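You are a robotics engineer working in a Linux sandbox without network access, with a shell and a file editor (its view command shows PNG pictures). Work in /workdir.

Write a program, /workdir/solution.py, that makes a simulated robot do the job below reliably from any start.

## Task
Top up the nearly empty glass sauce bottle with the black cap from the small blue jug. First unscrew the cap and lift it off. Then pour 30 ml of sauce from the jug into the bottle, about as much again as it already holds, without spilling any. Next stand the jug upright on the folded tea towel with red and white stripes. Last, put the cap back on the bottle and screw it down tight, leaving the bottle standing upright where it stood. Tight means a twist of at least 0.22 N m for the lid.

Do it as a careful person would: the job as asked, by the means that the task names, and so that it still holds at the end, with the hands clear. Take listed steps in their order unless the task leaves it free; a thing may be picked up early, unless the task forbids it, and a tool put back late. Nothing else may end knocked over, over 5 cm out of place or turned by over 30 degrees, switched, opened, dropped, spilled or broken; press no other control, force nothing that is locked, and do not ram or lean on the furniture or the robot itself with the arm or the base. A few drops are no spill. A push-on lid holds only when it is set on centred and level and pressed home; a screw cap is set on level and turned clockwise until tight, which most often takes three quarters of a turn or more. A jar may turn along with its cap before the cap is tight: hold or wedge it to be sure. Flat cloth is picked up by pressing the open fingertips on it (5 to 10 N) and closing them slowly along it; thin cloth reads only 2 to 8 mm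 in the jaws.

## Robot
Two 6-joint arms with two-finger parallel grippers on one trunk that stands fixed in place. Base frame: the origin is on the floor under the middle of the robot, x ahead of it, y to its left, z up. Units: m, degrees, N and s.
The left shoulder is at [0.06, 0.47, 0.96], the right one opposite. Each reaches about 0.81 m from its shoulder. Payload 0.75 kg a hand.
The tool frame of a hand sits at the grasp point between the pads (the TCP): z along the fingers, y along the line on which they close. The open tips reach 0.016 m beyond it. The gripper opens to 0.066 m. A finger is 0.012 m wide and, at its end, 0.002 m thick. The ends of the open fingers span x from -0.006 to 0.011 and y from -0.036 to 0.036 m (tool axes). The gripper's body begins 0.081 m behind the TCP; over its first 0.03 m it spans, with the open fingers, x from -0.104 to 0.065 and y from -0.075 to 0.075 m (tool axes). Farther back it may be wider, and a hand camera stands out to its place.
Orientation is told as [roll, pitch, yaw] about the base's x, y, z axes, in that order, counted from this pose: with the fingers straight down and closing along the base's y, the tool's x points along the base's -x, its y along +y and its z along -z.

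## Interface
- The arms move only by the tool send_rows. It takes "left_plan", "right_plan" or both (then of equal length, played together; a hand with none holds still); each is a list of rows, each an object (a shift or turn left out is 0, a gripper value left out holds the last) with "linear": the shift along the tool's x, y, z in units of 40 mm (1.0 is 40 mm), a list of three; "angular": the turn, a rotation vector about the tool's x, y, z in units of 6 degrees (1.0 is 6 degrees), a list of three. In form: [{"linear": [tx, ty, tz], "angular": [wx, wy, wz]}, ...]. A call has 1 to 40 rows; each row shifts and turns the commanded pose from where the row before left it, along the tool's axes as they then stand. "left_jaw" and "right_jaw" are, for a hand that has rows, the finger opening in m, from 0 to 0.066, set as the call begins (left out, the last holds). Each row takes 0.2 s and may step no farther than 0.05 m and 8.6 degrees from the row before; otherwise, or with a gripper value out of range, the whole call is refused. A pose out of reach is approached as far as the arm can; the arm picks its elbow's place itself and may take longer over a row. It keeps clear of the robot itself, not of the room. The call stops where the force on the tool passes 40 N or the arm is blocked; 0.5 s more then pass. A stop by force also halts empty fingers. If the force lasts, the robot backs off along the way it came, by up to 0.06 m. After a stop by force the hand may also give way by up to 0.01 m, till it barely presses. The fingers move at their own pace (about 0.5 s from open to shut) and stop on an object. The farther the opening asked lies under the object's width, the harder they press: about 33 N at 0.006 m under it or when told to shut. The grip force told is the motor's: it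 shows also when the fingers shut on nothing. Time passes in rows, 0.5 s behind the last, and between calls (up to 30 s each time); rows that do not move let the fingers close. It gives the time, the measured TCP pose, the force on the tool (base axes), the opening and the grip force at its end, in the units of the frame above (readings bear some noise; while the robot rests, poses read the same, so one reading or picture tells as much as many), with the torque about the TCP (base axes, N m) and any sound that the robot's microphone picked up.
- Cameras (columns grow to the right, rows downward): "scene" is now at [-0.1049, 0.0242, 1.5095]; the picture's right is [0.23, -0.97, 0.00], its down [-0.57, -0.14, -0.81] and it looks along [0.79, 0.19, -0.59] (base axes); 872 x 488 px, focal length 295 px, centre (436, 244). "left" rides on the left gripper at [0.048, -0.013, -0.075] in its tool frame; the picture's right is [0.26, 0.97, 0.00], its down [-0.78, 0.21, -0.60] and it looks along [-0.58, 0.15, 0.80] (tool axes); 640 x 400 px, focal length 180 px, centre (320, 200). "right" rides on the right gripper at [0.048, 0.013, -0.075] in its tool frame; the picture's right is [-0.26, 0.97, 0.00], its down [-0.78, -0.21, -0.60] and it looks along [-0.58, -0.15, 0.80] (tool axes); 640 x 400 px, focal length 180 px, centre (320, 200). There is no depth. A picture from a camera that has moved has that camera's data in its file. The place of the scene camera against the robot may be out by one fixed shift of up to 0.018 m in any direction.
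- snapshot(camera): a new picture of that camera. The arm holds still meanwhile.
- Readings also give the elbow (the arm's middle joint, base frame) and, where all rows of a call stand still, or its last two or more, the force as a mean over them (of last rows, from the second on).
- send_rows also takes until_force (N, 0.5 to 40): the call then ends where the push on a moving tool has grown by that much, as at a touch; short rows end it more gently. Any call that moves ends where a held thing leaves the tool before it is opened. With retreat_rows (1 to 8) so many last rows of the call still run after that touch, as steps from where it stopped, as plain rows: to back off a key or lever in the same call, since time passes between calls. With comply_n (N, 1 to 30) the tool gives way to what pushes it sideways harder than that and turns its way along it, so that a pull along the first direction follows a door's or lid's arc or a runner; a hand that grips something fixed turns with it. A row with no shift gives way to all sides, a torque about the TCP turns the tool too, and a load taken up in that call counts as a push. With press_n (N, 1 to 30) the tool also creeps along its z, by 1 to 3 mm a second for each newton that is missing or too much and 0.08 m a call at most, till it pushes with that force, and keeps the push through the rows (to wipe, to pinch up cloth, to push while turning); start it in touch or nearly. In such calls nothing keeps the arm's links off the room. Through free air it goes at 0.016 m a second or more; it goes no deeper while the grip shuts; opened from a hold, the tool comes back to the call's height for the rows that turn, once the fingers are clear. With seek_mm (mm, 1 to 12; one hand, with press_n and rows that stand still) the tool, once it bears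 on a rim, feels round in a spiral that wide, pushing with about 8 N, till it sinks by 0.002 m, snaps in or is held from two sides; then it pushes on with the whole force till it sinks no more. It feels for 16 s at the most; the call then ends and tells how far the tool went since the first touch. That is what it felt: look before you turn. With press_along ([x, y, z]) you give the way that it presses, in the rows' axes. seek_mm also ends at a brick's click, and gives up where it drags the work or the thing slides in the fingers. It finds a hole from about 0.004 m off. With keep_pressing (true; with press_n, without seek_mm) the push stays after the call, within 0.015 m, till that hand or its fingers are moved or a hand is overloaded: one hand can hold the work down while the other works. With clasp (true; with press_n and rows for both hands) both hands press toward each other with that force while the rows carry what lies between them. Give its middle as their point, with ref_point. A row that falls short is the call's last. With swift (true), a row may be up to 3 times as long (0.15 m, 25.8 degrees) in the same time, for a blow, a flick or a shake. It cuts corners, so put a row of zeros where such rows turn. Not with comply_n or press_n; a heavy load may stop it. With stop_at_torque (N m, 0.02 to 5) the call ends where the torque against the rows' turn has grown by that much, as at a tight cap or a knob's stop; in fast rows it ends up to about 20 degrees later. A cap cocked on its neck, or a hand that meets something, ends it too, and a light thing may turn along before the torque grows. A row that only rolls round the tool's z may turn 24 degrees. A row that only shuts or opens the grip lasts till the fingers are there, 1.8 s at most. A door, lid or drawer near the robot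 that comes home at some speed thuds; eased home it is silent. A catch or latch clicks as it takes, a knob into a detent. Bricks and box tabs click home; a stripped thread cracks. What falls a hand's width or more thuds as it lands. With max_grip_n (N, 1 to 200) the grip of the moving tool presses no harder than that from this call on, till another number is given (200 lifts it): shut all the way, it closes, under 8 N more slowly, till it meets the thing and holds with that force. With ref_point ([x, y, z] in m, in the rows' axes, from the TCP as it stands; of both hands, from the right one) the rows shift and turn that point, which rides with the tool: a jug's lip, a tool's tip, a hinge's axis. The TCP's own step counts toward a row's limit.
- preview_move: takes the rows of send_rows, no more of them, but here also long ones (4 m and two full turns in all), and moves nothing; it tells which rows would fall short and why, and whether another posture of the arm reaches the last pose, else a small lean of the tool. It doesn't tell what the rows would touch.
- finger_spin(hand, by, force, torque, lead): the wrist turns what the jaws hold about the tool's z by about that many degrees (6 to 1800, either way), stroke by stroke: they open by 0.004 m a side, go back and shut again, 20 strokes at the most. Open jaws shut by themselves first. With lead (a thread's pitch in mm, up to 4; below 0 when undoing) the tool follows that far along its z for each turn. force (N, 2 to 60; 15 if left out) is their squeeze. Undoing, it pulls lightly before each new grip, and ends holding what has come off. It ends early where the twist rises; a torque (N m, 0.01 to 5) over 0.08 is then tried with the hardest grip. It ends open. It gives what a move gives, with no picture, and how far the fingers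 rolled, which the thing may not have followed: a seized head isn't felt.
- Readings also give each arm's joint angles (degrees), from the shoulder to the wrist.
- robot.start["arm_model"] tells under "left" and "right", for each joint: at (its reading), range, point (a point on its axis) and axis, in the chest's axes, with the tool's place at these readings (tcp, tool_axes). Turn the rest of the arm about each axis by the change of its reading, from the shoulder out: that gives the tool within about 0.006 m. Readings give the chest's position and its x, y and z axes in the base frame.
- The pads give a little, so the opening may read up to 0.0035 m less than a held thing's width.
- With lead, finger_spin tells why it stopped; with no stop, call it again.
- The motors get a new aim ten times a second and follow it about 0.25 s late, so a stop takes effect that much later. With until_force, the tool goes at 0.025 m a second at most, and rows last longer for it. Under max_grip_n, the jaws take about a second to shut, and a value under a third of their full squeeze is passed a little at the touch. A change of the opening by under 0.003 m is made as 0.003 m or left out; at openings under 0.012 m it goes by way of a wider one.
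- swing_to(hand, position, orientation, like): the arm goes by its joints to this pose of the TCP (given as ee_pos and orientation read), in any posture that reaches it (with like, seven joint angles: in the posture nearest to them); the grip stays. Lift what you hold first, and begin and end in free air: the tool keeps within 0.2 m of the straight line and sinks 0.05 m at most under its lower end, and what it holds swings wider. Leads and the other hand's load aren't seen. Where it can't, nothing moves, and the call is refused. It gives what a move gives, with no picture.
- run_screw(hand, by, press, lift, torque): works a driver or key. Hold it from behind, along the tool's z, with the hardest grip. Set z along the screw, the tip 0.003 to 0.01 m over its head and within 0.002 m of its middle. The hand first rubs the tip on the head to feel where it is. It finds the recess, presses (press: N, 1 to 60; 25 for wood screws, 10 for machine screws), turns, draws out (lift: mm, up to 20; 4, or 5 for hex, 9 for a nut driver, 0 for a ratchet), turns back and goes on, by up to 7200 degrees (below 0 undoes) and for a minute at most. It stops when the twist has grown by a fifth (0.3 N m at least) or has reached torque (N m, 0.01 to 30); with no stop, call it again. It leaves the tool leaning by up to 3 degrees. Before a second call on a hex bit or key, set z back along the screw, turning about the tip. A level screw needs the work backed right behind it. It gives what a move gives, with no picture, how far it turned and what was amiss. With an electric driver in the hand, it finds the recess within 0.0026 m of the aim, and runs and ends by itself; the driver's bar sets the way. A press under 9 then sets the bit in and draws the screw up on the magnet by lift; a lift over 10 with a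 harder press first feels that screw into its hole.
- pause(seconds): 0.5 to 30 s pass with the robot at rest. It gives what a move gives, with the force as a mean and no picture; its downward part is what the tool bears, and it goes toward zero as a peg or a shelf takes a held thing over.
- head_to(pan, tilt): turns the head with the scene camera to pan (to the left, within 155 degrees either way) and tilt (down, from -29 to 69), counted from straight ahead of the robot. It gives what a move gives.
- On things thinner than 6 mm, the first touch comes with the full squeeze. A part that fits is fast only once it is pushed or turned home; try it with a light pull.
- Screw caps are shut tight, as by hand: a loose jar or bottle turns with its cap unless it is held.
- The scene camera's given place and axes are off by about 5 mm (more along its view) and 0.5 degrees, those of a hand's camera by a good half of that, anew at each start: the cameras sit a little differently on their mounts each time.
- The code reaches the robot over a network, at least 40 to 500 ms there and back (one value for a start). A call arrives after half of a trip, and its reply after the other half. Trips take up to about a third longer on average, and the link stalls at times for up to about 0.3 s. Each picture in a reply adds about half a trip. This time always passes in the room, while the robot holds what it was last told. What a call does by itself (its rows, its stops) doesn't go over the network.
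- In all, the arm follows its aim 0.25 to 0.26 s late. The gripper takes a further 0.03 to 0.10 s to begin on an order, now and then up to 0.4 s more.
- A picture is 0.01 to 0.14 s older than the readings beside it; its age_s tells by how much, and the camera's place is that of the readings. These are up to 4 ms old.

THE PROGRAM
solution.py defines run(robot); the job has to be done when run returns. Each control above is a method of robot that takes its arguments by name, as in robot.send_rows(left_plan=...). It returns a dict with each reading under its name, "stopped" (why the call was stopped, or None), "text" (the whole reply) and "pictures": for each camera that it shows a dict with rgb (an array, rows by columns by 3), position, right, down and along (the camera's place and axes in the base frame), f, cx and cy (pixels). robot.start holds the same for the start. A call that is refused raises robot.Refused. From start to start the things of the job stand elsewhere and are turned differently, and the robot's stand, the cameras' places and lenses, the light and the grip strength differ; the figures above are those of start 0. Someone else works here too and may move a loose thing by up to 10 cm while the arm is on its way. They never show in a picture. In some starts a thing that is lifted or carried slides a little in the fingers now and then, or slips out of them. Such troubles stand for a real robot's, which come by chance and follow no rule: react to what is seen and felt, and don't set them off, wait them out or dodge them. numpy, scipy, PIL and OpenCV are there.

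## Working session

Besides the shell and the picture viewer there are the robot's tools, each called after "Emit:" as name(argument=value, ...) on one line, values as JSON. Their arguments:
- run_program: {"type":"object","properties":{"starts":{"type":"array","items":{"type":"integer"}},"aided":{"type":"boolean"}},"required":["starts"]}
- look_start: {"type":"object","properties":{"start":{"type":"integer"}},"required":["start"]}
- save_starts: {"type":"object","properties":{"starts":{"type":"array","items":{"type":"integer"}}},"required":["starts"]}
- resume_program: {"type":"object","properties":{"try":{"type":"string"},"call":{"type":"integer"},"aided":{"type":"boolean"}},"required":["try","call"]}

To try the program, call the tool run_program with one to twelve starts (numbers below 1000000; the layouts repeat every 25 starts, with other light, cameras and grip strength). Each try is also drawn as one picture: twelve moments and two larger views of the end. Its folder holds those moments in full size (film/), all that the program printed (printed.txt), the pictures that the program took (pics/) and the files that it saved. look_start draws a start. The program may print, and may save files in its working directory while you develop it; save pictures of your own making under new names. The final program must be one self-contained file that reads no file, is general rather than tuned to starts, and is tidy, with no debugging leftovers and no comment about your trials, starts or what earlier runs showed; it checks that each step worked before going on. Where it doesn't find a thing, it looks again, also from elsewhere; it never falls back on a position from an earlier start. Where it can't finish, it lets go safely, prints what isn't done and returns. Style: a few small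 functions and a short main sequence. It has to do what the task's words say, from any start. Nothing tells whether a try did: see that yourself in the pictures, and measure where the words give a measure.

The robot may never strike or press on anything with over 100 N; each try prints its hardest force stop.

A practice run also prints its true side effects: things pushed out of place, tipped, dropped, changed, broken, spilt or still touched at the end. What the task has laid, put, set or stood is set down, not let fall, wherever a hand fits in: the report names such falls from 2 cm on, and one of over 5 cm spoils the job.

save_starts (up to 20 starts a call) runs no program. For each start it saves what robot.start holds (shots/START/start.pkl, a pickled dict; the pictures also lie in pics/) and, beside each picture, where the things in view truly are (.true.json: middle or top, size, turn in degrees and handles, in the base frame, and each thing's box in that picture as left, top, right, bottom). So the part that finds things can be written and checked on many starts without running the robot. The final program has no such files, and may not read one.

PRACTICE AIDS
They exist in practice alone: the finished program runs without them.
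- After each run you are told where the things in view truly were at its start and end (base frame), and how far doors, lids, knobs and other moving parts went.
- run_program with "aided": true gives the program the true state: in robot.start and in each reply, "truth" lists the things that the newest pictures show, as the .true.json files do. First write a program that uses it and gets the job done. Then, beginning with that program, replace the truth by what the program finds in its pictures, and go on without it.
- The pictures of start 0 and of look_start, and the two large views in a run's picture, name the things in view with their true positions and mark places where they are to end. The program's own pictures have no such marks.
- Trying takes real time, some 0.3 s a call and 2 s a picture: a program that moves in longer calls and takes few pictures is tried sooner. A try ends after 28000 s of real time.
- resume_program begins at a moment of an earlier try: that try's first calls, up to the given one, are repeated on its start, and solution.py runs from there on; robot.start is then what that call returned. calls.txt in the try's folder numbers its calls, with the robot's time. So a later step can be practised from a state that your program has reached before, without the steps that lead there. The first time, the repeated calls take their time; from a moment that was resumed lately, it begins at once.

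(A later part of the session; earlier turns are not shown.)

```bash
cd /workdir; cat src/a_geom.py src/e_hand.py
```

```text
"""Top up the sauce bottle from the blue jug.

The arms' readings are centimetres off, so every grasp and the pour are steered by fitting models
of the things to pictures from the hands. Poses are 4 x 4 matrices, in metres and degrees.
"""
from collections import namedtuple
from contextlib import suppress
from functools import cached_property
from itertools import cycle, islice, product
from types import SimpleNamespace

import cv2
import numpy as np
from numpy.linalg import inv, norm
from scipy.ndimage import distance_transform_edt, gaussian_filter1d
from scipy.spatial.distance import cdist
from scipy.spatial.transform import Rotation


class Trouble(Exception):
    """A step could not be done."""


# ---------------------------------------------------------------- geometry (arrays give stacks of poses)

def vector(*parts):
    return np.stack(np.broadcast_arrays(*parts), -1)


def split(vectors):
    return np.moveaxis(vectors, -1, 0)


def at(place):
    pose = np.zeros(np.shape(place)[:-1] + (4, 4)) + np.eye(4)
    pose[..., :3, 3] = place
    return pose


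def shift(x=0.0, y=0.0, z=0.0):
    return at(vector(x, y, z))


def turn(x=0.0, y=0.0, z=0.0):
    """The pose that turns by a rotation vector."""
    twist = vector(x, y, z)
    pose = at(0 * twist)
    pose[..., :3, :3] = Rotation.from_rotvec(twist.reshape(-1, 3), degrees=True).as_matrix().reshape(*twist.shape, 3)
    return pose


def spin(pose):
    """The rotation vector of a pose."""
    return Rotation.from_matrix(pose[..., :3, :3].reshape(-1, 3, 3)).as_rotvec(degrees=True).reshape(*pose.shape[:-2], 3)


def origin(pose):
    return pose[..., :3, 3]


def put(pose, place):
    """The same orientation at another place."""
    return at(place - origin(pose)) @ pose


def apply(pose, points):
    return points @ pose[..., :3, :3].swapaxes(-1, -2) + (origin(pose)[..., None, :] if np.ndim(points) > 1 else origin(pose))


def nudge(pose, way, twist, pivot):
    """Turn about the pivot, and shift."""
    return at(pivot + way) @ turn(*split(twist)) @ at(-pivot) @ pose


def bearing(way):
    return np.degrees(np.arctan2(way[..., 1], way[..., 0]))


def wrap(angle):
    return (angle + 180) % 360 - 180


def lean(pose):
    return np.degrees(np.arccos(np.clip(pose[..., 2, 2], -1, 1)))


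def upright(pose):
    """The same axis and foot, without the turn about that axis."""
    sideways = np.cross([0, 0, 1], pose[:3, 2])
    return put(turn(*sideways / (norm(sideways) + 1e-9) * lean(pose)), origin(pose))


def pointing(heading, dip, roll=0.0):
    """Fingers toward a heading, dipped below the level; without roll the camera is underneath."""
    return turn(z=heading) @ turn(y=dip + 90) @ turn(z=roll)


def easing(count):
    """Shares of a way that starts and stops softly."""
    return (1 - np.cos(np.linspace(0, np.pi, count + 1)[1:])) / 2


def steps(start, end, pace):
    """Numbers that go softly from one to the other, about a pace apart at most."""
    return start + (end - start) * easing(int(1.5 * abs(end - start) / pace) + 2)


def blend(start, end, shares):
    """Poses on the straight way from one to the other."""
    way, twist = origin(end - start), spin(end @ inv(start))
    return nudge(start, np.multiply.outer(shares, way), np.multiply.outer(shares, twist), origin(start))


def glide(start, end, step=0.03, angle=6.0):
    length = max(norm(origin(end - start)) / step, norm(spin(end @ inv(start))) / angle, 0.5)
    return blend(start, end, easing(int(np.ceil(1.5 * length))))


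# ---------------------------------------------------------------- arm kinematics

LEFT, RIGHT, SHOULDER, ELBOW = 1, -1, 1, 2
UPPER_ARM, FOREARM, WRIST, CRANK = 0.3059, 0.3, 0.1997, 11.25
LOWEST = np.array([-170, -100, 28, -168, 10, -168])
HIGHEST = np.array([170, 66, 170, 168, 122, 168])


def root(side):
    return np.array([0.06, 0.47 * side, 0.96])


def reach(side, tool):
    """The way from the shoulder to the wrist."""
    return apply(tool, np.array([0, 0, -WRIST])) - root(side)


def forward(side, joints):
    """The tool's pose for joint angles."""
    a, b, c, d, e, f = split(joints)
    return (at(root(side)) @ turn(z=-side * a) @ turn(y=b + CRANK) @ shift(z=UPPER_ARM)
            @ turn(y=c - CRANK) @ shift(z=FOREARM) @ turn(z=-side * d) @ turn(y=e)
            @ turn(z=-side * f) @ shift(z=WRIST))


def corner(a, b, c):
    """The angle of a triangle between its first two sides."""
    return np.degrees(np.arccos(np.clip((a * a + b * b - c * c) / (2 * a * b), -1, 1)))


def inverse(side, tool):
    """The joint angles for a pose of the tool, with the wrist bent the way it is at rest."""
    way = reach(side, tool)
    span = norm(way, axis=-1)
    bend = 180 - corner(UPPER_ARM, FOREARM, span)
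    lift = np.degrees(np.arccos(way[..., 2] / span)) - corner(UPPER_ARM, span, FOREARM)
    rest = turn(y=-lift - bend) @ turn(z=-bearing(way)) @ tool
    return vector(-side * bearing(way), lift - CRANK, bend + CRANK,
                  -side * bearing(rest[..., :2, 2]), lean(rest), -side * bearing(rest[..., 2, :2] * [-1, 1]))


def leeway(path, elbow=0):
    """The fewest degrees by which a run of joint angles stays within the joints' ranges, the elbow bent."""
    path = np.unwrap(path, axis=0, period=360)
    return np.minimum(path - np.maximum(LOWEST, [-360, -360, elbow, -360, -360, -360]), HIGHEST - path).min((0, -1))


def inward(side, tool, way):
    """The pose drawn level toward the shoulder."""
    heading = np.radians(bearing(reach(side, tool)))
    return shift(-way * np.cos(heading), -way * np.sin(heading)) @ tool


def raised(side, tool, rise, first=0.035):
    """The pose lifted: by the shoulder alone at first and when the arm is stretched, else straight up."""
    x, y, z = split(reach(side, tool))
    span = x * x + y * y + z * z
    out = np.minimum(span - (z + np.minimum(rise, first)) ** 2, np.maximum(span, 0.525 ** 2) - (z + rise) ** 2)
    return shift(z=rise) @ inward(side, tool, np.hypot(x, y) - np.sqrt(np.maximum(out, 0.01)))


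def folded(side, tool, elbow):
    """The pose drawn toward the shoulder till the elbow is bent so far."""
    nearer = inward(side, tool, np.arange(0, 0.2, 0.005))
    return nearer[np.argmax(inverse(side, nearer)[:, ELBOW] > elbow)]
# ---------------------------------------------------------------- hands

PLAY = np.array([0.16, 0.9, 0.4, 0.08, 0.15, 0.1])
SAG = np.array([0, 0.95, 0.4, 0, 0.2, 0])
OPEN, ALOFT, BENT = 0.066, 1.16, 68


def rows_between(start, end):
    way, twist = origin(end - start), spin(inv(start) @ end)
    count = int(max(norm(way) / 0.048, norm(twist) / 8.4)) + 1
    return [{'linear': (way / count @ (start @ turn(*twist * k / count))[:3, :3] / 0.04).tolist(),
             'angular': (twist / count / 6).tolist()} for k in range(count)]


class Hand:
    """An arm with sticky joints: its aim leads by their play while it moves, and rests in the middle of it."""

    def __init__(self, robot, name, readings):
        self.robot, self.name, self.readings = robot, name, readings
        self.side = LEFT if name == 'left' else RIGHT
        self.home, self.aim, self.bias = self.pose, self.pose, -SAG
        self.eye = inv(self.pose) @ find_eye(View(robot.start['pictures'][name]), self.pose, self.opening)
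        self.gape, self.held, self.cover = OPEN, None, []

    @property
    def pose(self):
        roll, pitch, yaw = self.readings[self.name + '_orientation']
        return at(self.readings[self.name + '_ee_pos']) @ turn(z=yaw) @ turn(y=pitch) @ turn(x=roll) @ turn(y=180)

    @property
    def joints(self):
        return inverse(self.side, self.pose)

    @property
    def opening(self):
        return self.readings[self.name + '_grip_width']

    @property
    def load(self):
        """The pose of what the hand holds."""
        if self.held is None:
            raise Trouble(f'the {self.name} hand holds nothing')
        return self.pose @ self.held

    def send(self, rows, jaw=None, **options):
        """Play rows; gives why they were stopped, if they were."""
        if jaw is not None:
            options[self.name + '_jaw'], self.gape = jaw, jaw or self.gape
        for first in range(0, len(rows), 40):
            self.readings.update(self.robot.send_rows(**{self.name + '_plan': rows[first:first + 40]}, **options))
            stopped = self.readings['stopped']
            if stopped:
                self.aim = self.pose
                if 'left the tool' in stopped:
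                    self.held = None
                return stopped

    def follow(self, path, jaw=None, rest=True):
        """Go along a run of joint angles, from its first."""
        aims, way, last = [self.aim], np.zeros(6), path[0]
        for joints in path[1:]:
            moving = np.abs(joints - last) > 0.04
            way, last = np.where(moving, np.sign(joints - last), way), np.where(moving, joints, last)
            aims.append(forward(self.side, joints + self.bias + PLAY * way))
        if rest:
            aims += [aims[-1]] * 3 + [forward(self.side, path[-1] + self.bias)]
        self.aim = aims[-1]
        stopped = self.send([row for pair in zip(aims, aims[1:]) for row in rows_between(*pair)], jaw)
        if stopped:
            raise Trouble(f'the {self.name} hand was stopped: {stopped}')

    def relax(self):
        """Stop pushing on whatever the hand touches."""
        self.follow([self.joints])

    def trace(self, poses, step, angle):
        """The joint angles on straight ways from here through the poses."""
        ways = [glide(start, end, step, angle) for start, end in zip([self.pose, *poses], poses)]
        path = inverse(self.side, np.concatenate([[self.pose], *ways]))
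        if leeway(path) < min(-8, leeway(path[:1]) - 1):
            raise Trouble(f'the {self.name} arm cannot go that way')
        return path

    def move(self, pose, within=0.004, step=0.03, angle=6.0):
        """Go straight to a pose, and correct what the friction leaves."""
        path = self.trace([pose], step, angle)
        self.follow(path)
        for _ in range(3):
            if norm(origin(pose - self.pose)) < within:
                break
            self.bias = np.clip(self.bias + path[-1] - self.joints, -SAG - 1.5, -SAG + 1.5)
            self.follow([self.joints, path[-1]])

    def swing(self, pose, jaw=None):
        """Go to a pose, or as near as the joints allow, by turning them evenly."""
        turns = np.clip(inverse(self.side, folded(self.side, pose, 42)), LOWEST - 4, HIGHEST + 4) - self.joints
        self.bias = -SAG
        self.follow(self.joints + np.outer([0, *easing(int(np.abs(turns).max() / 4) + 3)], turns), jaw)

    def travel(self, pose, jaw=None):
        """Go to a pose by way of the free air over the counter."""
        for stop in (self.pose, pose):
            if stop[2, 3] < ALOFT - 0.02:
                self.swing(raised(self.side, stop, ALOFT - stop[2, 3]))
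        self.swing(pose, jaw)

    def climb(self, poses):
        self.follow(inverse(self.side, np.concatenate([[self.pose], poses])))

    def stair(self, pose):
        """Stretch or fold the arm one joint at a time, as their friction together would read as a push."""
        turns = inverse(self.side, pose) - self.joints
        if abs(turns[ELBOW]) > 3:
            for joint in (SHOULDER, ELBOW) if turns[ELBOW] > 0 else (ELBOW, SHOULDER):
                swung = forward(self.side, self.joints + np.outer(steps(0, turns[joint], 2.5), np.arange(6) == joint))
                self.climb(at(reach(self.side, swung) - reach(self.side, self.pose)) @ self.pose)

    def haul(self, pose, step=0.03, angle=6.0):
        """Carry a load through the open to a pose of the tool."""
        self.stair(folded(self.side, self.pose, BENT))
        self.move(folded(self.side, pose, BENT), 0.01, step, angle)
        self.stair(pose)

    def holding(self, pose, heading):
        """The tool's pose that has the held thing in a pose, but turned so that the fingers point toward a heading."""
        grip = inv(self.held)
        return pose @ turn(z=heading - bearing(grip[:3, 2])) @ grip

    def roll(self, to, step=10, **options):
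        """Turn the last joint to an angle; gives whether a stop ended that."""
        angle = self.side * (self.joints[5] - to)
        count = int(abs(angle) / step) + 1
        self.aim = self.aim @ turn(z=angle)
        return bool(self.send([{'angular': [0, 0, angle / count / 6]}] * count, **options))

    def grip(self, opening):
        self.send([{}] * 4, opening)
        return self.opening

    def let_go(self, back=0.07):
        self.grip(self.gape)
        self.held, self.cover = None, []
        self.move(self.pose @ shift(z=-back), 0.012, 0.015)

    def look(self):
        view = View(self.robot.snapshot(camera=self.name)['pictures'][self.name])
        view.pose = self.pose @ self.eye
        view.hide(finger_shape(self.opening) + self.cover, self.pose)
        view.clear[362:] = 0
        return view

    def find(self, shape, guess, loose, tilt, twist=15, least=0.22, view=None):
        """Where a shape lies by this hand's camera, within about so many metres and degrees of a guess."""
        view = view or self.look()
        pose, quality = locate(view, shape, guess, loose, tilt, twist)
        if quality < least + 0.03:
            pose, quality = best([(pose, quality + 0.01), locate(view, shape, guess, max(loose, 0.025), 10, 30)])
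        if quality < least:
            raise Trouble(f'the {self.name} hand does not see its thing where it should be')
        return pose

    def check(self, shape, twist=10):
        """See how the thing sits in the fingers now; a large change has to be plain to be believed."""
        view = self.look()
        pose, quality = locate(view, shape, self.load, 0.008, 9, twist)
        pose, quality = best([(pose, quality - 0.04), fit([view], shape, self.load, self.load, [0.002] * 3 + [2] * 3)])
        if quality > 0.23:
            self.held = inv(self.pose) @ pose
```

```bash
cd /workdir; cat src/g_job.py
```

```text
# ---------------------------------------------------------------- finding, taking and setting down

def scene(job):
    return View(job.robot.snapshot(camera='scene')['pictures']['scene'])


def pictures(job):
    """Pictures of the counter: from the head, from the head turned, then from an empty hand."""
    yield scene(job)
    for pan in (32, -12, 10):
        job.robot.head_to(pan=pan, tilt=40)
        yield scene(job)
    for hand in (job.left, job.right):
        if hand.held is None:
            hand.swing(shift(0.38, 0.16 * hand.side, 1.2) @ pointing(-30 * hand.side, 40))
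            view = hand.look()
            hand.swing(hand.home)
            yield view


def seek(job, shape, name):
    """Where a thing stands, and the head's picture of the counter."""
    for count, view in enumerate(pictures(job)):
        pose, quality = search(view, shape)
        if find_towel(view)[cells(origin(pose))]:
            pose, quality = best([(pose, quality), search(view, shape, origin(pose) + [0, 0, TOWEL])])
        if quality > 0.27:
            return pose, view if count < 4 else scene(job)
    raise Trouble(f'the {name} is not to be seen on the counter')


def bottle_now(job):
    return bottle_shape(job.level, capped=job.capped)


def approach(hand, shape, guess, least):
    """A first look at a thing from near by."""
    pose = hand.find(shape, guess, 0.04, 7, 20, least)
    if norm(middle_of(shape, pose) - middle_of(shape, guess)) > 0.055:
        raise Trouble(f'what the {hand.name} hand came for has moved')
    return pose


def take(hand, shape, guess, grip, width, backs, least=0.19):
    """Home in on a thing that is in view and shut on it; grip gives the tool's pose for a pose of the thing."""
    pose = approach(hand, shape, guess, least)
    for back, loose, tilt in zip(backs, (0.015, 0.006), (4, 2)):
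        hand.move(grip(pose) @ shift(z=-back), 0.003)
        pose = hand.find(shape, pose, loose, tilt, least=least)
    hand.move(grip(pose), 0.0015, 0.01)
    held = inv(hand.pose) @ pose
    if abs(hand.grip(0) - width) > 0.003:
        raise Trouble(f'the {hand.name} hand did not get a proper hold')
    hand.held = held
    return pose


def grasp(job, hand, shape, seen, grip, width, backs, opening=OPEN):
    """Shut on a thing that the head has seen on the counter; gives its pose by this hand's readings."""
    hand.travel(outlook(hand.side, grip(seen)), opening)
    pose = take(hand, shape, job.drift @ seen, grip, width, backs, 0.22)
    job.drift = at(origin(pose - seen))
    return pose


def lift_off(hand, shape):
    """Raise a thing a little, and put it back if it does not sit firmly."""
    stood, grasped = hand.load, hand.held
    hand.climb(raised(hand.side, hand.pose, steps(0, 0.035, 0.006)))
    hand.check(shape)
    slid = hand.held @ inv(grasped)
    if norm(origin(slid)) > 0.01 or norm(spin(slid)[:2]) > 16:
        set_down(hand, stood @ inv(hand.held), 0.04)
        raise Trouble(f'what the {hand.name} hand lifted slid in its fingers')


def hoist(job, hand, height):
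    rise = COUNTER + job.drift[2, 3] + height - hand.load[2, 3]
    if rise > 0.01:
        hand.climb(raised(hand.side, hand.pose, steps(0, rise, 0.018), 0))


def lower(hand, tool):
    """Sink toward a pose of the tool till the hand no longer follows, and leave its load there."""
    hand.climb(raised(hand.side, tool, steps((hand.pose - tool)[2, 3], 0.035, 0.018)))
    path, lags = inverse(hand.side, raised(hand.side, hand.pose, np.arange(0, -0.1, -0.005))), []
    for step in zip(path, path[1:]):
        hand.follow(step, rest=False)
        lags.append(hand.pose[2, 3] - forward(hand.side, step[1])[2, 3])
        if lags[-1] > min(lags) + 0.008:
            hand.relax()
            hand.let_go()
            return hand.travel(hand.home)
    raise Trouble(f'the {hand.name} hand finds nothing to set its thing on')


def set_down(hand, tool, height):
    hand.haul(raised(hand.side, tool, height), 0.022, 4.5)
    lower(hand, tool)


def park(job):
    """Take what the right hand holds out of the head's view of the counter."""
    right = job.right
    if norm(origin(right.load - ASIDE)) > 0.05:
        if right.load[2, 3] < COUNTER + 0.18:
            hoist(job, right, 0.22)
        right.haul(parked(inv(right.held)))


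def fetch_by_neck(job):
    """The left hand lifts the shut bottle."""
    shape = bottle_now(job)
    seen, view = seek(job, shape, 'bottle')
    heading, dip = plan_bottle_pick(Survey(view, [(shape, seen)]), seen)
    stood = grasp(job, job.left, shape, seen, lambda pose: upright(pose) @ neck_grip(heading, dip), 0.024, [0.05])
    job.first = job.first or SimpleNamespace(seen=seen, stood=stood, heading=heading, dip=dip)
    lift_off(job.left, shape)
    hoist(job, job.left, 0.135)


def fetch_by_body(job):
    """The right hand lifts the bottle."""
    if job.right.held is None:
        shape = bottle_now(job)
        seen, view = seek(job, shape, 'bottle')
        heading = plan_body_pick(Survey(view, [(shape, seen)], jug_posts(job.jug)), seen)
        grasp(job, job.right, shape, seen, lambda pose: upright(pose) @ body_grip(heading), 0.046, (0.085, 0.05))
        lift_off(job.right, shape)
        park(job)


def fetch_jug(job):
    """The right hand lifts the jug by its handle."""
    if job.right.held is None:
        seen, view = seek(job, JUG, 'jug')
        job.side = plan_handle(Survey(view, [(JUG, seen)]), seen)
        grasp(job, job.right, JUG, seen, lambda pose: pose @ handle_grip(job.side), 0.009, (0.06, 0.03), 0.032)
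        lift_off(job.right, JUG)
    park(job)


# ---------------------------------------------------------------- the cap

def offer(job):
    """Hold the bottle aslant, its top toward the left hand; gives its shape with the sauce lying level."""
    right = job.right
    if lean(right.load) < 15:
        right.move(right.holding(STATION, 90), 0.01)
        right.move(right.holding(TILTED, 90))
    shape = bottle_shape(job.level, right.load[2, :3], job.capped)
    right.check(shape[job.capped:])
    return shape


def grip_cap(job, roll):
    """Shut the left hand on the cap, which is on the bottle."""
    left = job.left
    left.swing(TILTED @ cap_grip(roll) @ shift(z=-0.09), 0.048)
    shape = offer(job)
    take(left, shape, job.right.load, lambda pose: upright(pose) @ cap_grip(roll), 0.0285, (0.045, 0.022))
    left.check(shape)
    left.held = turn(x=180) @ upright(turn(x=180) @ left.held @ shift(z=0.1558))
    left.cover = [apply(left.held @ shift(z=-0.1558), piece) for piece in CAP]


def withdraw(job):
    """Draw the left hand away from the bottle, with the cap if a light pull shows it loose."""
    left, right = job.left, job.right
    before = inv(right.pose) @ left.pose
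    left.follow(left.trace([left.pose @ shift(z=-0.014)], 0.004, 2))
    job.capped = bool((inv(right.pose @ before) @ left.pose)[2, 3] > -0.007 or left.opening < 0.02)
    if job.capped:
        left.relax()
        left.let_go()
    else:
        left.move(left.pose @ shift(z=-0.05), 0.01, 0.01)


def seat_cap(job, across):
    """Hook the cap's lower edge over the neck, tip it on, and leave it there if it sinks into place."""
    left, right = job.left, job.right

    def over(bottle, ahead, height, tilt):
        return upright(bottle) @ turn(z=90) @ shift(ahead / 1000, across, MOUTH + height / 1000) @ turn(y=tilt) @ inv(left.held)

    def feel(*keys):
        left.follow(left.trace([over(bottle, *key) for key in keys], 0.002, 2), rest=False)
        return [1000 * ((inv(base) @ left.load)[2, 3] - MOUTH) for base in (bottle, right.pose @ link)]

    if lean(right.load) < 15:
        left.swing(over(TILTED, 5, 80, 22))
    shape, bottle = offer(job), right.load
    for height, loose, tilt in ((45, 0.03, 7), (20, 0.008, 3), (12, 0.004, 2)):
        left.move(over(bottle, 5, height, 22), 0.002)
        bottle = left.find(shape, bottle, loose, tilt, least=0.19)
    link = inv(right.pose) @ bottle
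    left.move(over(bottle, 5, 10, 22), 0.001)
    touch, rim = feel((5, -6, 22))
    sunk = rim - feel((5, touch + 2, 22), (-6, touch + 1.5, 22), (-5, touch - 4, 0), (-1, touch - 12, 0))[1]
    if sunk < 4.5:
        return withdraw(job)
    job.capped = True
    left.relax()
    left.let_go()


def twist(job, to, **options):
    """Turn the cap till the last joint has an angle; gives whether the cap stopped that, and how far it went."""
    start = job.left.joints[5]
    stopped = job.left.roll(to, **options)
    job.turned += start - job.left.joints[5]
    return stopped and job.left.held is not None, start - job.left.joints[5]


def tighten(job):
    """Turn the cap clockwise; gives whether it resisted twice at the same place."""
    for count in range(5):
        stopped, angle = twist(job, -160, step=6, stop_at_torque=0.35)
        if not stopped or (count and angle < 30):
            return stopped
    return False


# ---------------------------------------------------------------- the sauce

FIRST_LEVEL, WANTED, PER_MM, PER_DEGREE = 24, 30, 1.51, 2.15


class Pour:
    """The jug over the open bottle, watched by the left hand. Pictures and the jug are told from the bottle's foot."""

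    def __init__(self, job, seen, heading):
        self.job, self.left, self.right, self.heading = job, job.left, job.right, heading
        self.bottle, self.base, self.held = job.drift @ seen, upright(job.drift @ seen), job.right.held

    @property
    def jug(self):
        return inv(self.base) @ self.right.pose @ self.held

    def steer(self, *stage):
        self.right.move(self.base @ pouring(self.heading, *stage) @ inv(self.held), 0.002, 0.01, 2)

    def look(self, lookout=None):
        """A picture from where the left hand is, or from a lookout."""
        if lookout is not None and norm(origin(upright(self.bottle) @ lookout - self.left.pose)) > 0.015:
            self.left.move(upright(self.bottle) @ lookout, 0.01)
        view = self.left.look()
        if lookout is not None:
            self.bottle = self.left.find(bottle_now(self.job), self.bottle, 0.01, 4, view=view)
        elif fit([view], bottle_now(self.job), self.bottle, self.bottle, [0.001] * 3 + [0.5] * 3)[1] < 0.2:
            raise Trouble('the bottle is no longer under the spout')
        view.pose = inv(upright(self.bottle)) @ view.pose
        return view

    def align(self, lookouts, loose, tilt):
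        """Find the jug from two heights, as one picture does not tell how far away it is."""
        views = [self.look(lookout) for lookout in lookouts]
        jug = self.left.find(JUG, self.jug, loose, tilt, tilt, view=views[0])
        depths = np.outer(np.linspace(-0.02, 0.02, 9), views[0].ray(views[0].project(middle_of(JUG, jug))))
        jug, quality = best(fit(views, JUG, guess, jug, [0.02] * 3 + [10] * 3) for guess in at(depths) @ jug)
        if quality < 0.22:
            raise Trouble('the two pictures of the jug do not agree')
        self.base = at(apply(self.right.pose @ self.held, LIP) - apply(jug, LIP))
        self.held = inv(self.right.pose) @ self.base @ jug

    def track(self, view):
        """Correct the lip's place across the line of sight."""
        lip = apply(self.left.find(JUG, self.jug, 0.005, 2.5, 2.5, view=view), LIP)
        miss, sight = lip - apply(self.jug, LIP), view.ray(view.project(lip))
        miss -= sight * (miss @ sight)
        if norm(miss) > 0.008:
            raise Trouble('the jug has slid in the fingers')
        self.base = at(-miss) @ self.base

    def trickle(self):
        """Tilt the jug bit by bit till the sauce has risen far enough."""
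        job, tilt, bottle = self.job, APPROACH[-1][0], inv(upright(self.bottle)) @ self.bottle
        view = self.look()
        error = gauge(view, bottle, job.level - 2) - job.level
        while (missing := WANTED - PER_MM * (job.level - FIRST_LEVEL)) > 1.5:
            tilt += np.clip(0.75 * missing / PER_DEGREE, 0.8, 3.5)
            if tilt > 88:
                raise Trouble('the jug gives no more sauce')
            self.track(view)
            self.steer(tilt)
            job.robot.pause(seconds=1.5 if missing < 15 else 0.5)
            view = self.look()
            job.level = gauge(view, bottle, job.level + error) - error

    def leave(self):
        """Tilt the jug back, let it drip off, and take both hands away."""
        if self.right.held is not None and lean(self.jug) > 12:
            if lean(self.jug) > 34:
                self.steer(max(lean(self.jug) - 14, 32), 0.003)
                self.job.robot.pause(seconds=1.5)
            self.right.move(ready(self.base, self.heading, inv(self.held)), 0.01)
            park(self.job)
        self.left.travel(self.left.home)


def find_pour(job):
    """Where the open bottle stands, the spout's heading for it, and the left hand's lookouts."""
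    seen, view = seek(job, bottle_now(job), 'open bottle')
    return seen, *plan_pour(Survey(view, [(bottle_now(job), seen)]), job.left.eye, seen, job.side)


# ---------------------------------------------------------------- the steps of the job

def lift_bottle(job):
    """take up the bottle"""
    left, right = job.left, job.right
    if right.held is None:
        if left.held is None:
            fetch_by_neck(job)
        label = -bearing(inv(left.held)[:3, 2])
        left.haul(left.holding(STATION, -55 + np.clip(wrap(-40 - label), -30, 40)))
        right.swing(STATION @ body_grip(90) @ shift(z=-0.12))
        take(right, BOTTLE[2:], left.load, lambda pose: upright(pose) @ body_grip(90), 0.046, [0.06])
        left.let_go(0.1)
        left.swing(left.home)
    right.check(BOTTLE[1:])
    right.haul(parked(inv(right.held)))


def move_jug(job):
    """stand the jug where the right hand can take its handle"""
    left = job.left
    if left.held is None:
        seen, view = seek(job, JUG, 'jug')
        survey = Survey(view, [(JUG, seen)])
        grip, job.jug = plan_jug_move(survey, left.eye, inv(job.right.held), seen)
        job.height = plan_height(survey, grip, seen, job.jug)
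        grasp(job, left, JUG, seen, lambda pose: pose @ grip, 0.06, (0.085, 0.055))
        lift_off(left, JUG)
    hoist(job, left, job.height)
    set_down(left, job.drift @ job.jug @ inv(left.held), job.height)
    job.jug, view = seek(job, JUG, 'jug')
    job.side = plan_handle(Survey(view, [(JUG, job.jug)]), job.jug)


def unscrew(job):
    """unscrew the cap and lift it off"""
    left, right = job.left, job.right
    if job.capped:
        grip_cap(job, 160)
        left.roll(160)
        withdraw(job)
    if job.capped:
        raise Trouble('the cap is still on')
    left.swing(left.home)
    right.move(right.holding(STATION, 90), 0.01)
    right.haul(parked(inv(right.held)))


def stand_bottle(job):
    """stand the open bottle near the jug"""
    right = job.right
    fetch_by_body(job)
    park(job)
    right.check(bottle_now(job))
    job.jug, view = seek(job, JUG, 'jug')
    job.side = plan_handle(Survey(view, [(JUG, job.jug)]), job.jug)
    place, job.heading = plan_stand(Survey(view), job.left.eye, inv(right.held), job.jug, job.side)
    set_down(right, right.holding(job.drift @ place, job.heading), 0.2)
    find_pour(job)


def pour(job):
    """pour 30 ml into the bottle"""
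    fetch_jug(job)
    seen, heading, (low, high) = find_pour(job)
    stream = Pour(job, seen, heading)
    try:
        job.left.travel(stream.base @ high)
        stream.bottle = approach(job.left, bottle_now(job), stream.bottle, 0.22)
        job.right.move(ready(stream.base, heading, inv(stream.held)), 0.01)
        stream.steer(*APPROACH[0])
        stream.align((low, high), 0.03, 10)
        stream.steer(*APPROACH[1])
        stream.align((high, low), 0.008, 4)
        stream.trickle()
    finally:
        stream.leave()


def rest_jug(job):
    """stand the jug on the towel"""
    right = job.right
    fetch_jug(job)
    right.check(JUG)
    bottle, view = seek(job, bottle_now(job), 'open bottle')
    survey = Survey(view, posts=bottle_posts(bottle))
    place = plan_rest(survey, inv(right.held), around(upright(bottle), body_grip(job.heading), BOTTLE_GIRTH))
    tool = job.drift @ place @ inv(right.held)
    right.haul(raised(RIGHT, tool, 0.19), 0.022, 4.5)
    towel = find_towel(scene(job))
    if (towel & survey.towel).any() and (towel & ~survey.towel).sum() > 0.2 * survey.towel.sum():
        raise Trouble('the towel has moved')
    lower(right, tool)
    job.jug, quality = search(scene(job), JUG, origin(place))
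    if quality < 0.25 or survey.cloth[cells(origin(job.jug))] < 0.022:
        raise Trouble('the jug does not stand well on the towel')


def screw_on(job):
    """put the cap back on and screw it tight"""
    left = job.left
    fetch_by_body(job)
    if left.held is not None:
        seat_cap(job, next(job.offsets))
        job.turned = 0
        if not job.capped:
            raise Trouble('the cap did not go onto the neck')
    job.capped = True
    grip_cap(job, -160)
    resisted = tighten(job)
    if resisted and job.turned < 150:
        twist(job, 160)
    withdraw(job)
    if not job.capped or job.turned < (150 if resisted else 600):
        raise Trouble('the cap is not tight')
    left.swing(left.home)


def return_bottle(job):
    """stand the bottle where it stood"""
    left, right, first, shape = job.left, job.right, job.first, bottle_now(job)
    if left.held is None and right.held is None:
        fetch_by_neck(job)
    elif left.held is None:
        right.move(right.holding(STATION, 90), 0.01)
        right.check(shape[1:], 90)
        heading = -55 + np.clip(wrap(bearing(right.load[:3, 0]) - bearing(first.stood[:3, 0]) + first.heading + 55), -30, 40)
        left.swing(shift(z=-0.045) @ STATION @ neck_grip(heading, first.dip) @ shift(z=-0.12), OPEN)
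        take(left, shape, right.load, lambda pose: upright(pose) @ neck_grip(heading, first.dip), 0.024, [0.06])
        right.let_go(0.1)
        right.swing(right.home)
        left.check(shape)
    set_down(left, left.holding(upright(first.stood), first.heading), 0.135)
    bottle, quality = search(scene(job), shape, origin(first.seen))
    if quality < 0.22 or norm(origin(bottle - first.seen)) > 0.03:
        raise Trouble('the bottle does not stand where it stood')


STEPS = [lift_bottle, move_jug, unscrew, stand_bottle, pour, rest_jug, screw_on, return_bottle]


def recover(job):
    """Send the empty hands home, and a hand that has the cap on the bottle."""
    for hand in (job.left, job.right):
        if hand.opening < 0.004 or (job.capped and hand.cover):
            hand.held = None
        if hand.held is None and norm(origin(hand.pose - hand.home)) > 0.04:
            with suppress(Trouble):
                hand.let_go()
            hand.travel(hand.home)


def attempt(step, job):
    """Try a step a few times; gives whether it worked."""
    for _ in range(5):
        try:
            step(job)
            return True
        except (Trouble, job.robot.Refused) as trouble:
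            print(f'Trying to {step.__doc__}: {trouble}.')
        with suppress(Trouble, job.robot.Refused):
            recover(job)
    return False


def give_up(job):
    """Stand whatever the hands still hold on the counter."""
    for hand in (job.right, job.left):
        with suppress(Trouble, job.robot.Refused):
            hoist(job, hand, 0.22)
            grip = inv(hand.held)
            set_down(hand, job.drift @ plan_anywhere(Survey(scene(job)), hand.side, grip) @ grip, 0.2)


def run(robot):
    readings = dict(robot.start)
    job = SimpleNamespace(robot=robot, left=Hand(robot, 'left', readings), right=Hand(robot, 'right', readings),
                          drift=np.eye(4), first=None, level=FIRST_LEVEL, capped=True, turned=0,
                          offsets=cycle((0, 0.0015, -0.0015, 0.003, -0.003)))
    for count, step in enumerate(STEPS):
        if not attempt(step, job):
            give_up(job)
            return print('Not done:', '; '.join(step.__doc__ for step in STEPS[count:]))
    print('Done.')
```

```bash
cd /workdir; cat src/f_plan.py
```

```text
# ---------------------------------------------------------------- grips and plans

LIP, MOUTH = np.array([0.0385, 0, 0.1]), 0.168
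APPROACH = (20, 0.052, 0.012), (30, 0.007, 0.008)
STATION, ASIDE = shift(0.3, 0.06, 1.05), shift(0.36, -0.36, 1.14)
TILTED = shift(0.3, 0.04, 1.05) @ turn(z=120) @ turn(y=30) @ turn(z=-120)
HAND = np.vstack([box((-26, 27), range(-75, 76, 30), (-81, -111)), box((40, 62), (-25, 25), (-72, -92)),
                  box((-110, -65), (-21, 21), (-88, -135)), box((-35, 35), (-35, 35), (-150, -195, -240)),
                  box((-20, 20), (-50, 50), [-45])])
BOTTLE_GIRTH, JUG_GIRTH = circle(25, 24, AROUND[::6]), np.vstack([circle(30, 37, AROUND[::6]), box([-55, -72], [0], [40, 80])])
YAWS, SIDES, HEADINGS, AZIMUTHS = np.arange(-180, 180, 15), np.array([1, -1]), np.arange(20, 121, 10), np.arange(30, 211, 15)
ASIDES, FLIPS, DIPS = np.arange(60, 121, 15), np.array([0, 1]), np.array([5, 25, 38])


def neck_grip(heading, dip):
    return shift(z=0.14) @ pointing(heading, dip) @ shift(-0.003, 0, -0.008)


def body_grip(heading):
    return shift(z=0.075) @ pointing(heading, 14) @ shift(-0.003)


def cap_grip(roll):
    return shift(z=0.171) @ pointing(-60, 90, roll) @ shift(-0.001, 0, -0.0045)


def collar_grip(heading, dip):
    return shift(z=0.083) @ pointing(heading, dip) @ shift(-0.003, 0, -0.004)


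def handle_grip(side):
    """One finger through the jug's handle, from its right (1) or its left (-1)."""
    (point,), (along,) = handle_line([0.7])
    return at(point) @ turn(y=-bearing(along[::2])) @ turn(x=-90 * side) @ turn(y=30) @ shift(-0.003, 0, -0.001)


def pouring(heading, tilt, rise=0.0, back=0.0):
    """The jug's pose against the bottle's foot. The stream hangs a little behind the lip."""
    height = MOUTH + 0.015 + 0.0007 * max(45 - tilt, 0) + rise
    return turn(z=heading) @ shift(0.0045 - back, 0, height) @ turn(y=tilt) @ at(-LIP)


def ready(bottle, heading, grip):
    """The right tool's pose before and after the pour, the jug clear above the bottle."""
    return inward(RIGHT, bottle @ pouring(heading, -6, 0.095, 0.035) @ grip, 0.06)


def parked(grip):
    """The right tool's pose that keeps what it holds out of the head's view of the counter."""
    return ASIDE @ turn(z=50 - bearing(grip[..., :3, 2])) @ grip


def outlook(side, tool):
    """The pose from which a hand first looks at what it is to take."""
    straight = bearing(origin(tool) - root(side))
    heading = straight + np.clip(wrap(bearing(tool[..., :3, 2]) - straight), -30, 30)
    return shift(*split(origin(tool))[:2], COUNTER + 0.09) @ pointing(heading, 40) @ shift(z=-0.17)


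def lookouts(eye, side, azimuth, flip, dip):
    """A low and a high pose of the left tool against the bottle's foot, to see bottle and jug past the cap."""
    askance = turn(x=np.where((side > 0) == flip, -38, -26)) @ inv(eye)
    return [turn(z=azimuth) @ shift(out, 0, up) @ pointing(180, dip + more, 180 * flip) @ askance
            for out, up, more in ((0.18, 0.165 + dip / 1000, 0), (0.14, 0.295, 22))]


def bottle_posts(bottle):
    return [(origin(bottle), 0.025, 0.11), (origin(bottle), 0.016, 0.17)]


def jug_posts(jug):
    return [(origin(jug), 0.039, 0.12), (apply(jug, np.array([-0.055, 0, 0])), 0.02, 0.11)]


def apart(points, posts):
    """How far each cloud of points stays from round things that stand on the counter."""
    ways = [(points - place[..., None, :], radius, height) for place, radius, height in posts]
    return np.min([np.hypot(np.maximum(norm(way[..., :2], axis=-1) - radius, 0), np.maximum(way[..., 2] - height, 0)).min(-1)
                   for way, radius, height in ways], 0)


def coming(side, tool):
    """Points of a hand as it comes up to a pose."""
    way = blend(outlook(side, tool), tool @ shift(z=-0.085), np.array([0.5, 0.75, 1]))
    return np.concatenate([apply(pose, HAND) for pose in (*way, tool @ shift(z=-0.04), tool)], -2)


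def rising(side, thing, grip, body):
    """Points of a thing as a hand lifts it."""
    return np.concatenate([apply(raised(side, thing @ grip, rise) @ inv(grip), body) for rise in (0, 0.035, 0.075, 0.11)], -2)


def around(thing, grip, body):
    """Points of the right hand as it comes for a thing, and of the thing as it is lifted."""
    return np.concatenate([coming(RIGHT, thing @ grip), rising(RIGHT, thing, grip, body)], -2)


def ease(side, *tools, elbow=46):
    """The margin of the joints on the way through these poses. A margin of 1 is ample, one of 0 too tight."""
    tools = np.broadcast_arrays(*tools)
    ways = [blend(start, end, np.array([0.25, 0.5, 0.75, 1])) for start, end in zip(tools, tools[1:])]
    return (leeway(inverse(side, np.concatenate([tools[:1], *ways])), elbow) + 4) / 13


def taking(survey, side, thing, grip, body, rise=0.22):
    """The margins for a hand to come up to a thing and lift it, and for the right hand to carry it aside."""
    tool = thing @ grip
    yield 4 * ease(side, tool)
    yield 0.03 + survey.gap(coming(side, tool) + [0, 0, 0.012]) / 0.05
    yield 0.1 + survey.gap(rising(side, thing, grip, body)) / 0.035
    yield ease(side, tool @ shift(z=-0.085), tool, raised(side, tool, rise), *[parked(grip)] * (side == RIGHT))


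def joint(*margins):
    """One margin for several, a little under the least of them."""
    return sum(np.maximum(margin, 1e-4) ** -3 for margin in margins) ** (-1 / 3) - 1e-3


def rate(margins, *choices):
    """The joint margin for each combination of the choices; the first of the margins sorts out the hopeless."""
    table = np.ones([len(choice) for choice in choices])
    for count in (1, None):
        hopeful = np.argwhere(table > 0)
        for first in range(0, len(hopeful), 500):
            picks = tuple(hopeful[first:first + 500].T)
            table[picks] = joint(*islice(margins(*(np.asarray(choice)[k] for choice, k in zip(choices, picks))), count))
    return table


def shortlist(what, table, *choices, count=None):
    """The combinations that leave room, the roomiest first, and their margins."""
    order = np.argsort(-table, None)[:(table > 0).sum()][:count]
    if not len(order):
        raise Trouble('no room to ' + what)
    return [np.asarray(choice)[k] for choice, k in zip(choices, np.unravel_index(order, table.shape))] + [table.ravel()[order]]


def choose(what, table, *choices):
    return [options[0] for options in shortlist(what, table, *choices)[:-1]]


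def plan(what, margins, *choices):
    return choose(what, rate(margins, *choices), *choices)


def spots(survey, least):
    """Poses that lie so deep inside the bare counter, and those inside the towel."""
    places, ground, cloth = (layer[:100:4, :180:4] for layer in (GRID, survey.ground, survey.cloth))
    return at(places[ground > least]), at(places[cloth > least] + [0, 0, TOWEL])


def footing(depth, spot):
    return (depth[cells(origin(spot))] - 0.029) / 0.035


def plan_bottle_pick(survey, bottle):
    def margins(heading, dip):
        yield from taking(survey, LEFT, upright(bottle), neck_grip(heading, dip), BOTTLE_GIRTH, 0.135)
        yield 1.5 - abs(dip - 30) / 20

    return plan('take the bottle', margins, range(-110, 41, 10), (30, 22, 38))


def plan_body_pick(survey, bottle):
    def margins(heading):
        return taking(survey, RIGHT, upright(bottle), body_grip(heading), BOTTLE_GIRTH)

    return plan('take the open bottle', margins, range(0, 131, 10))[0]


def plan_handle(survey, jug):
    return plan("take the jug's handle", lambda side: taking(survey, RIGHT, jug, handle_grip(side), JUG_GIRTH), SIDES)[0]


def rate_pours(survey, eye, places):
    """The margin of a pour by the bottle's place, the grip's side and the left hand's azimuth, aside, flip and dip."""
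    def pourer(place, side, azimuth, aside):
        heading, grip = azimuth - side * aside, handle_grip(side)
        tools = [place @ pouring(heading, *stage) @ grip for stage in (*APPROACH, [72])]
        yield 4 * ease(RIGHT, tools[1], elbow=63)
        yield ease(RIGHT, parked(grip), ready(place, heading, grip), *tools, elbow=63)
        yield survey.gap(apply(tools[1], HAND)) / 0.05
        yield 3.5 * np.sin(np.radians(aside)) - 2.4

    def watcher(place, side, azimuth, flip, dip):
        low, high = (place @ tool for tool in lookouts(eye, side, azimuth, flip, dip))
        yield 4 * ease(LEFT, low)
        yield ease(LEFT, low, high)
        yield survey.gap(apply(low, HAND)) / 0.05 + 0.1
        yield np.where((side > 0) & (flip > 0), 1.5, 0.65 - dip / 150)

    def between(side, aside, flip, dip):
        lefts = np.concatenate([apply(tool, np.vstack([HAND, box((-15, 15), (-15, 15), [20])]))
                                for tool in lookouts(eye, side, side * aside, flip, dip)], 1)
        rights = np.concatenate([apply(pouring(0, *stage) @ frame, points) for stage in (*APPROACH, [72]) for frame, points in (
            (handle_grip(side), HAND), (shift(0 * side), np.vstack(JUG_BODY[1::2])))], 1)
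        yield np.array([cdist(*pair).min() for pair in zip(lefts, rights)]) / 0.04 - 0.3

    return joint(rate(pourer, places, SIDES, AZIMUTHS, ASIDES)[..., None, None],
                 rate(watcher, places, SIDES, AZIMUTHS, FLIPS, DIPS)[:, :, :, None],
                 rate(between, SIDES, ASIDES, FLIPS, DIPS)[:, None])


def unlabelled(label):
    """For each azimuth, the margin of seeing the sauce beside a label that faces this way."""
    return (np.abs(wrap(AZIMUTHS - label)) - 58) / 50


def plan_pour(survey, eye, bottle, side):
    """The spout's heading, and the left tool's lookouts."""
    table = rate_pours(survey, eye, upright(bottle)[None])[0, int(side < 0)]
    table = joint(table, unlabelled(bearing(bottle[:3, 0]))[:, None, None, None])
    azimuth, aside, flip, dip = choose('pour', table, AZIMUTHS, ASIDES, FLIPS, DIPS)
    return azimuth - side * aside, lookouts(eye, side, azimuth, flip, dip)


def stand_options(survey, eye, grip):
    """Where to stand the open bottle, from which heading and for which side of the jug's grip, with the margins."""
    places, rests = np.concatenate(spots(survey, 0.035)), spots(survey, 0.05)[1][::3]

    def margins(place, heading):
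        yield from taking(survey, RIGHT, place, body_grip(heading), BOTTLE_GIRTH)
        yield np.maximum(footing(survey.ground, place), np.minimum(footing(survey.cloth, place), 0.3))
        swept = around(place, body_grip(heading), BOTTLE_GIRTH)
        yield np.max([0 * heading] + [apart(swept, [(origin(rest), 0.045, 0.12)]) for rest in rests], 0) / 0.05

    labels = unlabelled(HEADINGS[:, None] - bearing(grip[:3, 2]))
    pours = joint(rate_pours(survey, eye, places).max((3, 4, 5))[:, None], labels[:, None]).max(3)
    table = joint(rate(margins, places, HEADINGS)[..., None], pours)
    return shortlist('stand the bottle', table, places, HEADINGS, SIDES, count=600)


def rate_stands(stands, jugs, sides):
    """The margins of these options with the jug standing by, each out of the way of the hand that comes for the other."""
    places, headings, needs, own = stands
    tools = jugs @ handle_grip(sides)
    for_jug, for_bottle = around(jugs, handle_grip(sides), JUG_GIRTH), around(places, body_grip(headings), BOTTLE_GIRTH)

    def margins(j, k):
        near = np.min([norm(origin(places[k] - poses[j])[:, :2], axis=1) for poses in (jugs, tools)], 0)
        yield np.where(sides[j] == needs[k], (near - 0.075) / 0.05, 0)
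        yield own[k]
        yield (apart(for_jug[j], [(origin(places[k]), 0.024, 0.17)]) - 0.005) / 0.05
        yield apart(for_bottle[k], jug_posts(jugs[j])) / 0.05

    return rate(margins, range(len(jugs)), range(len(places)))


def plan_stand(survey, eye, grip, jug, side):
    """Where the right hand stands the open bottle, and from which heading."""
    stands = stand_options(survey, eye, grip)
    k, = choose('stand the bottle', rate_stands(stands, jug[None], side[None])[0], range(len(stands[0])))
    return stands[0][k], stands[1][k]


def plan_jug_move(survey, eye, grip, start):
    """How the left hand takes the jug, and where it stands it for the right hand, leaving room for the bottle."""
    def picking(heading, dip):
        yield from taking(survey, LEFT, start, collar_grip(heading, dip), JUG_GIRTH, 0.165)
        yield (abs(wrap(2 * heading + 180)) / 2 - 35) / 25
        yield (dip - 25) / 17

    def retaking(place, yaw, side):
        yield from taking(survey, RIGHT, place @ turn(z=yaw), handle_grip(side), JUG_GIRTH)
        yield footing(survey.ground, place)

    def placing(j, k):
        yield from taking(survey, LEFT, jugs[j], grips[k], JUG_GIRTH, 0.165)
        yield ease(LEFT, raised(LEFT, start @ grips[k], 0.07), raised(LEFT, jugs[j] @ grips[k], 0.07))
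        yield joint(picked[k], retaken[j])

    ways, places = (range(0, 360, 10), (45, 38, 31)), spots(survey, 0.04)[0]
    *ways, picked = shortlist('take the jug', rate(picking, *ways), *ways, count=30)
    places, yaws, sides, retaken = shortlist('move the jug', rate(retaking, places, YAWS, SIDES), places, YAWS, SIDES)
    grips, jugs = collar_grip(*ways), places @ turn(z=yaws)
    table = rate(placing, range(len(jugs)), range(len(grips)))
    fair, placed = shortlist('move the jug', table.max(1), range(len(jugs)), count=250)
    stood = rate_stands(stand_options(survey, eye, grip), jugs[fair], sides[fair]).max(1)
    j, = choose('move the jug', joint(placed, stood), fair)
    return grips[table[j].argmax()], jugs[j]


def plan_height(survey, grip, start, end):
    """How high the left hand carries the jug: low, unless something stands in the way."""
    tools = [raised(LEFT, jug @ grip, 0.065) for jug in (start, end)]
    tools = [tools[0], *(folded(LEFT, tool, BENT) for tool in tools), tools[1]]
    way = np.concatenate([blend(*pair, np.linspace(0, 1, 12)) for pair in zip(tools, tools[1:])]) @ inv(grip)
    return 0.065 if survey.gap(apply(way, np.vstack(JUG_BODY[:2] + JUG_HANDLE[-5:]))).min() > 0.025 else 0.165


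def plan_rest(survey, grip, swept):
    """The jug's pose on the towel, away from the points of the hand that will come for the bottle."""
    def margins(place, yaw):
        yield from taking(survey, RIGHT, place @ turn(z=yaw), grip, JUG_GIRTH)
        yield footing(survey.cloth, place)
        yield apart(swept, jug_posts(place @ turn(z=yaw))) / 0.05

    place, yaw = plan('stand the jug on the towel', margins, spots(survey, 0.045)[1], YAWS)
    return place @ turn(z=yaw)


def plan_anywhere(survey, side, grip):
    """A pose on the bare counter for what a hand holds."""
    def margins(place, yaw):
        yield from taking(survey, side, place @ turn(z=yaw), grip, JUG_GIRTH)
        yield footing(survey.ground, place)

    place, yaw = plan('put a thing down', margins, spots(survey, 0.04)[0], YAWS)
    return place @ turn(z=yaw)
```

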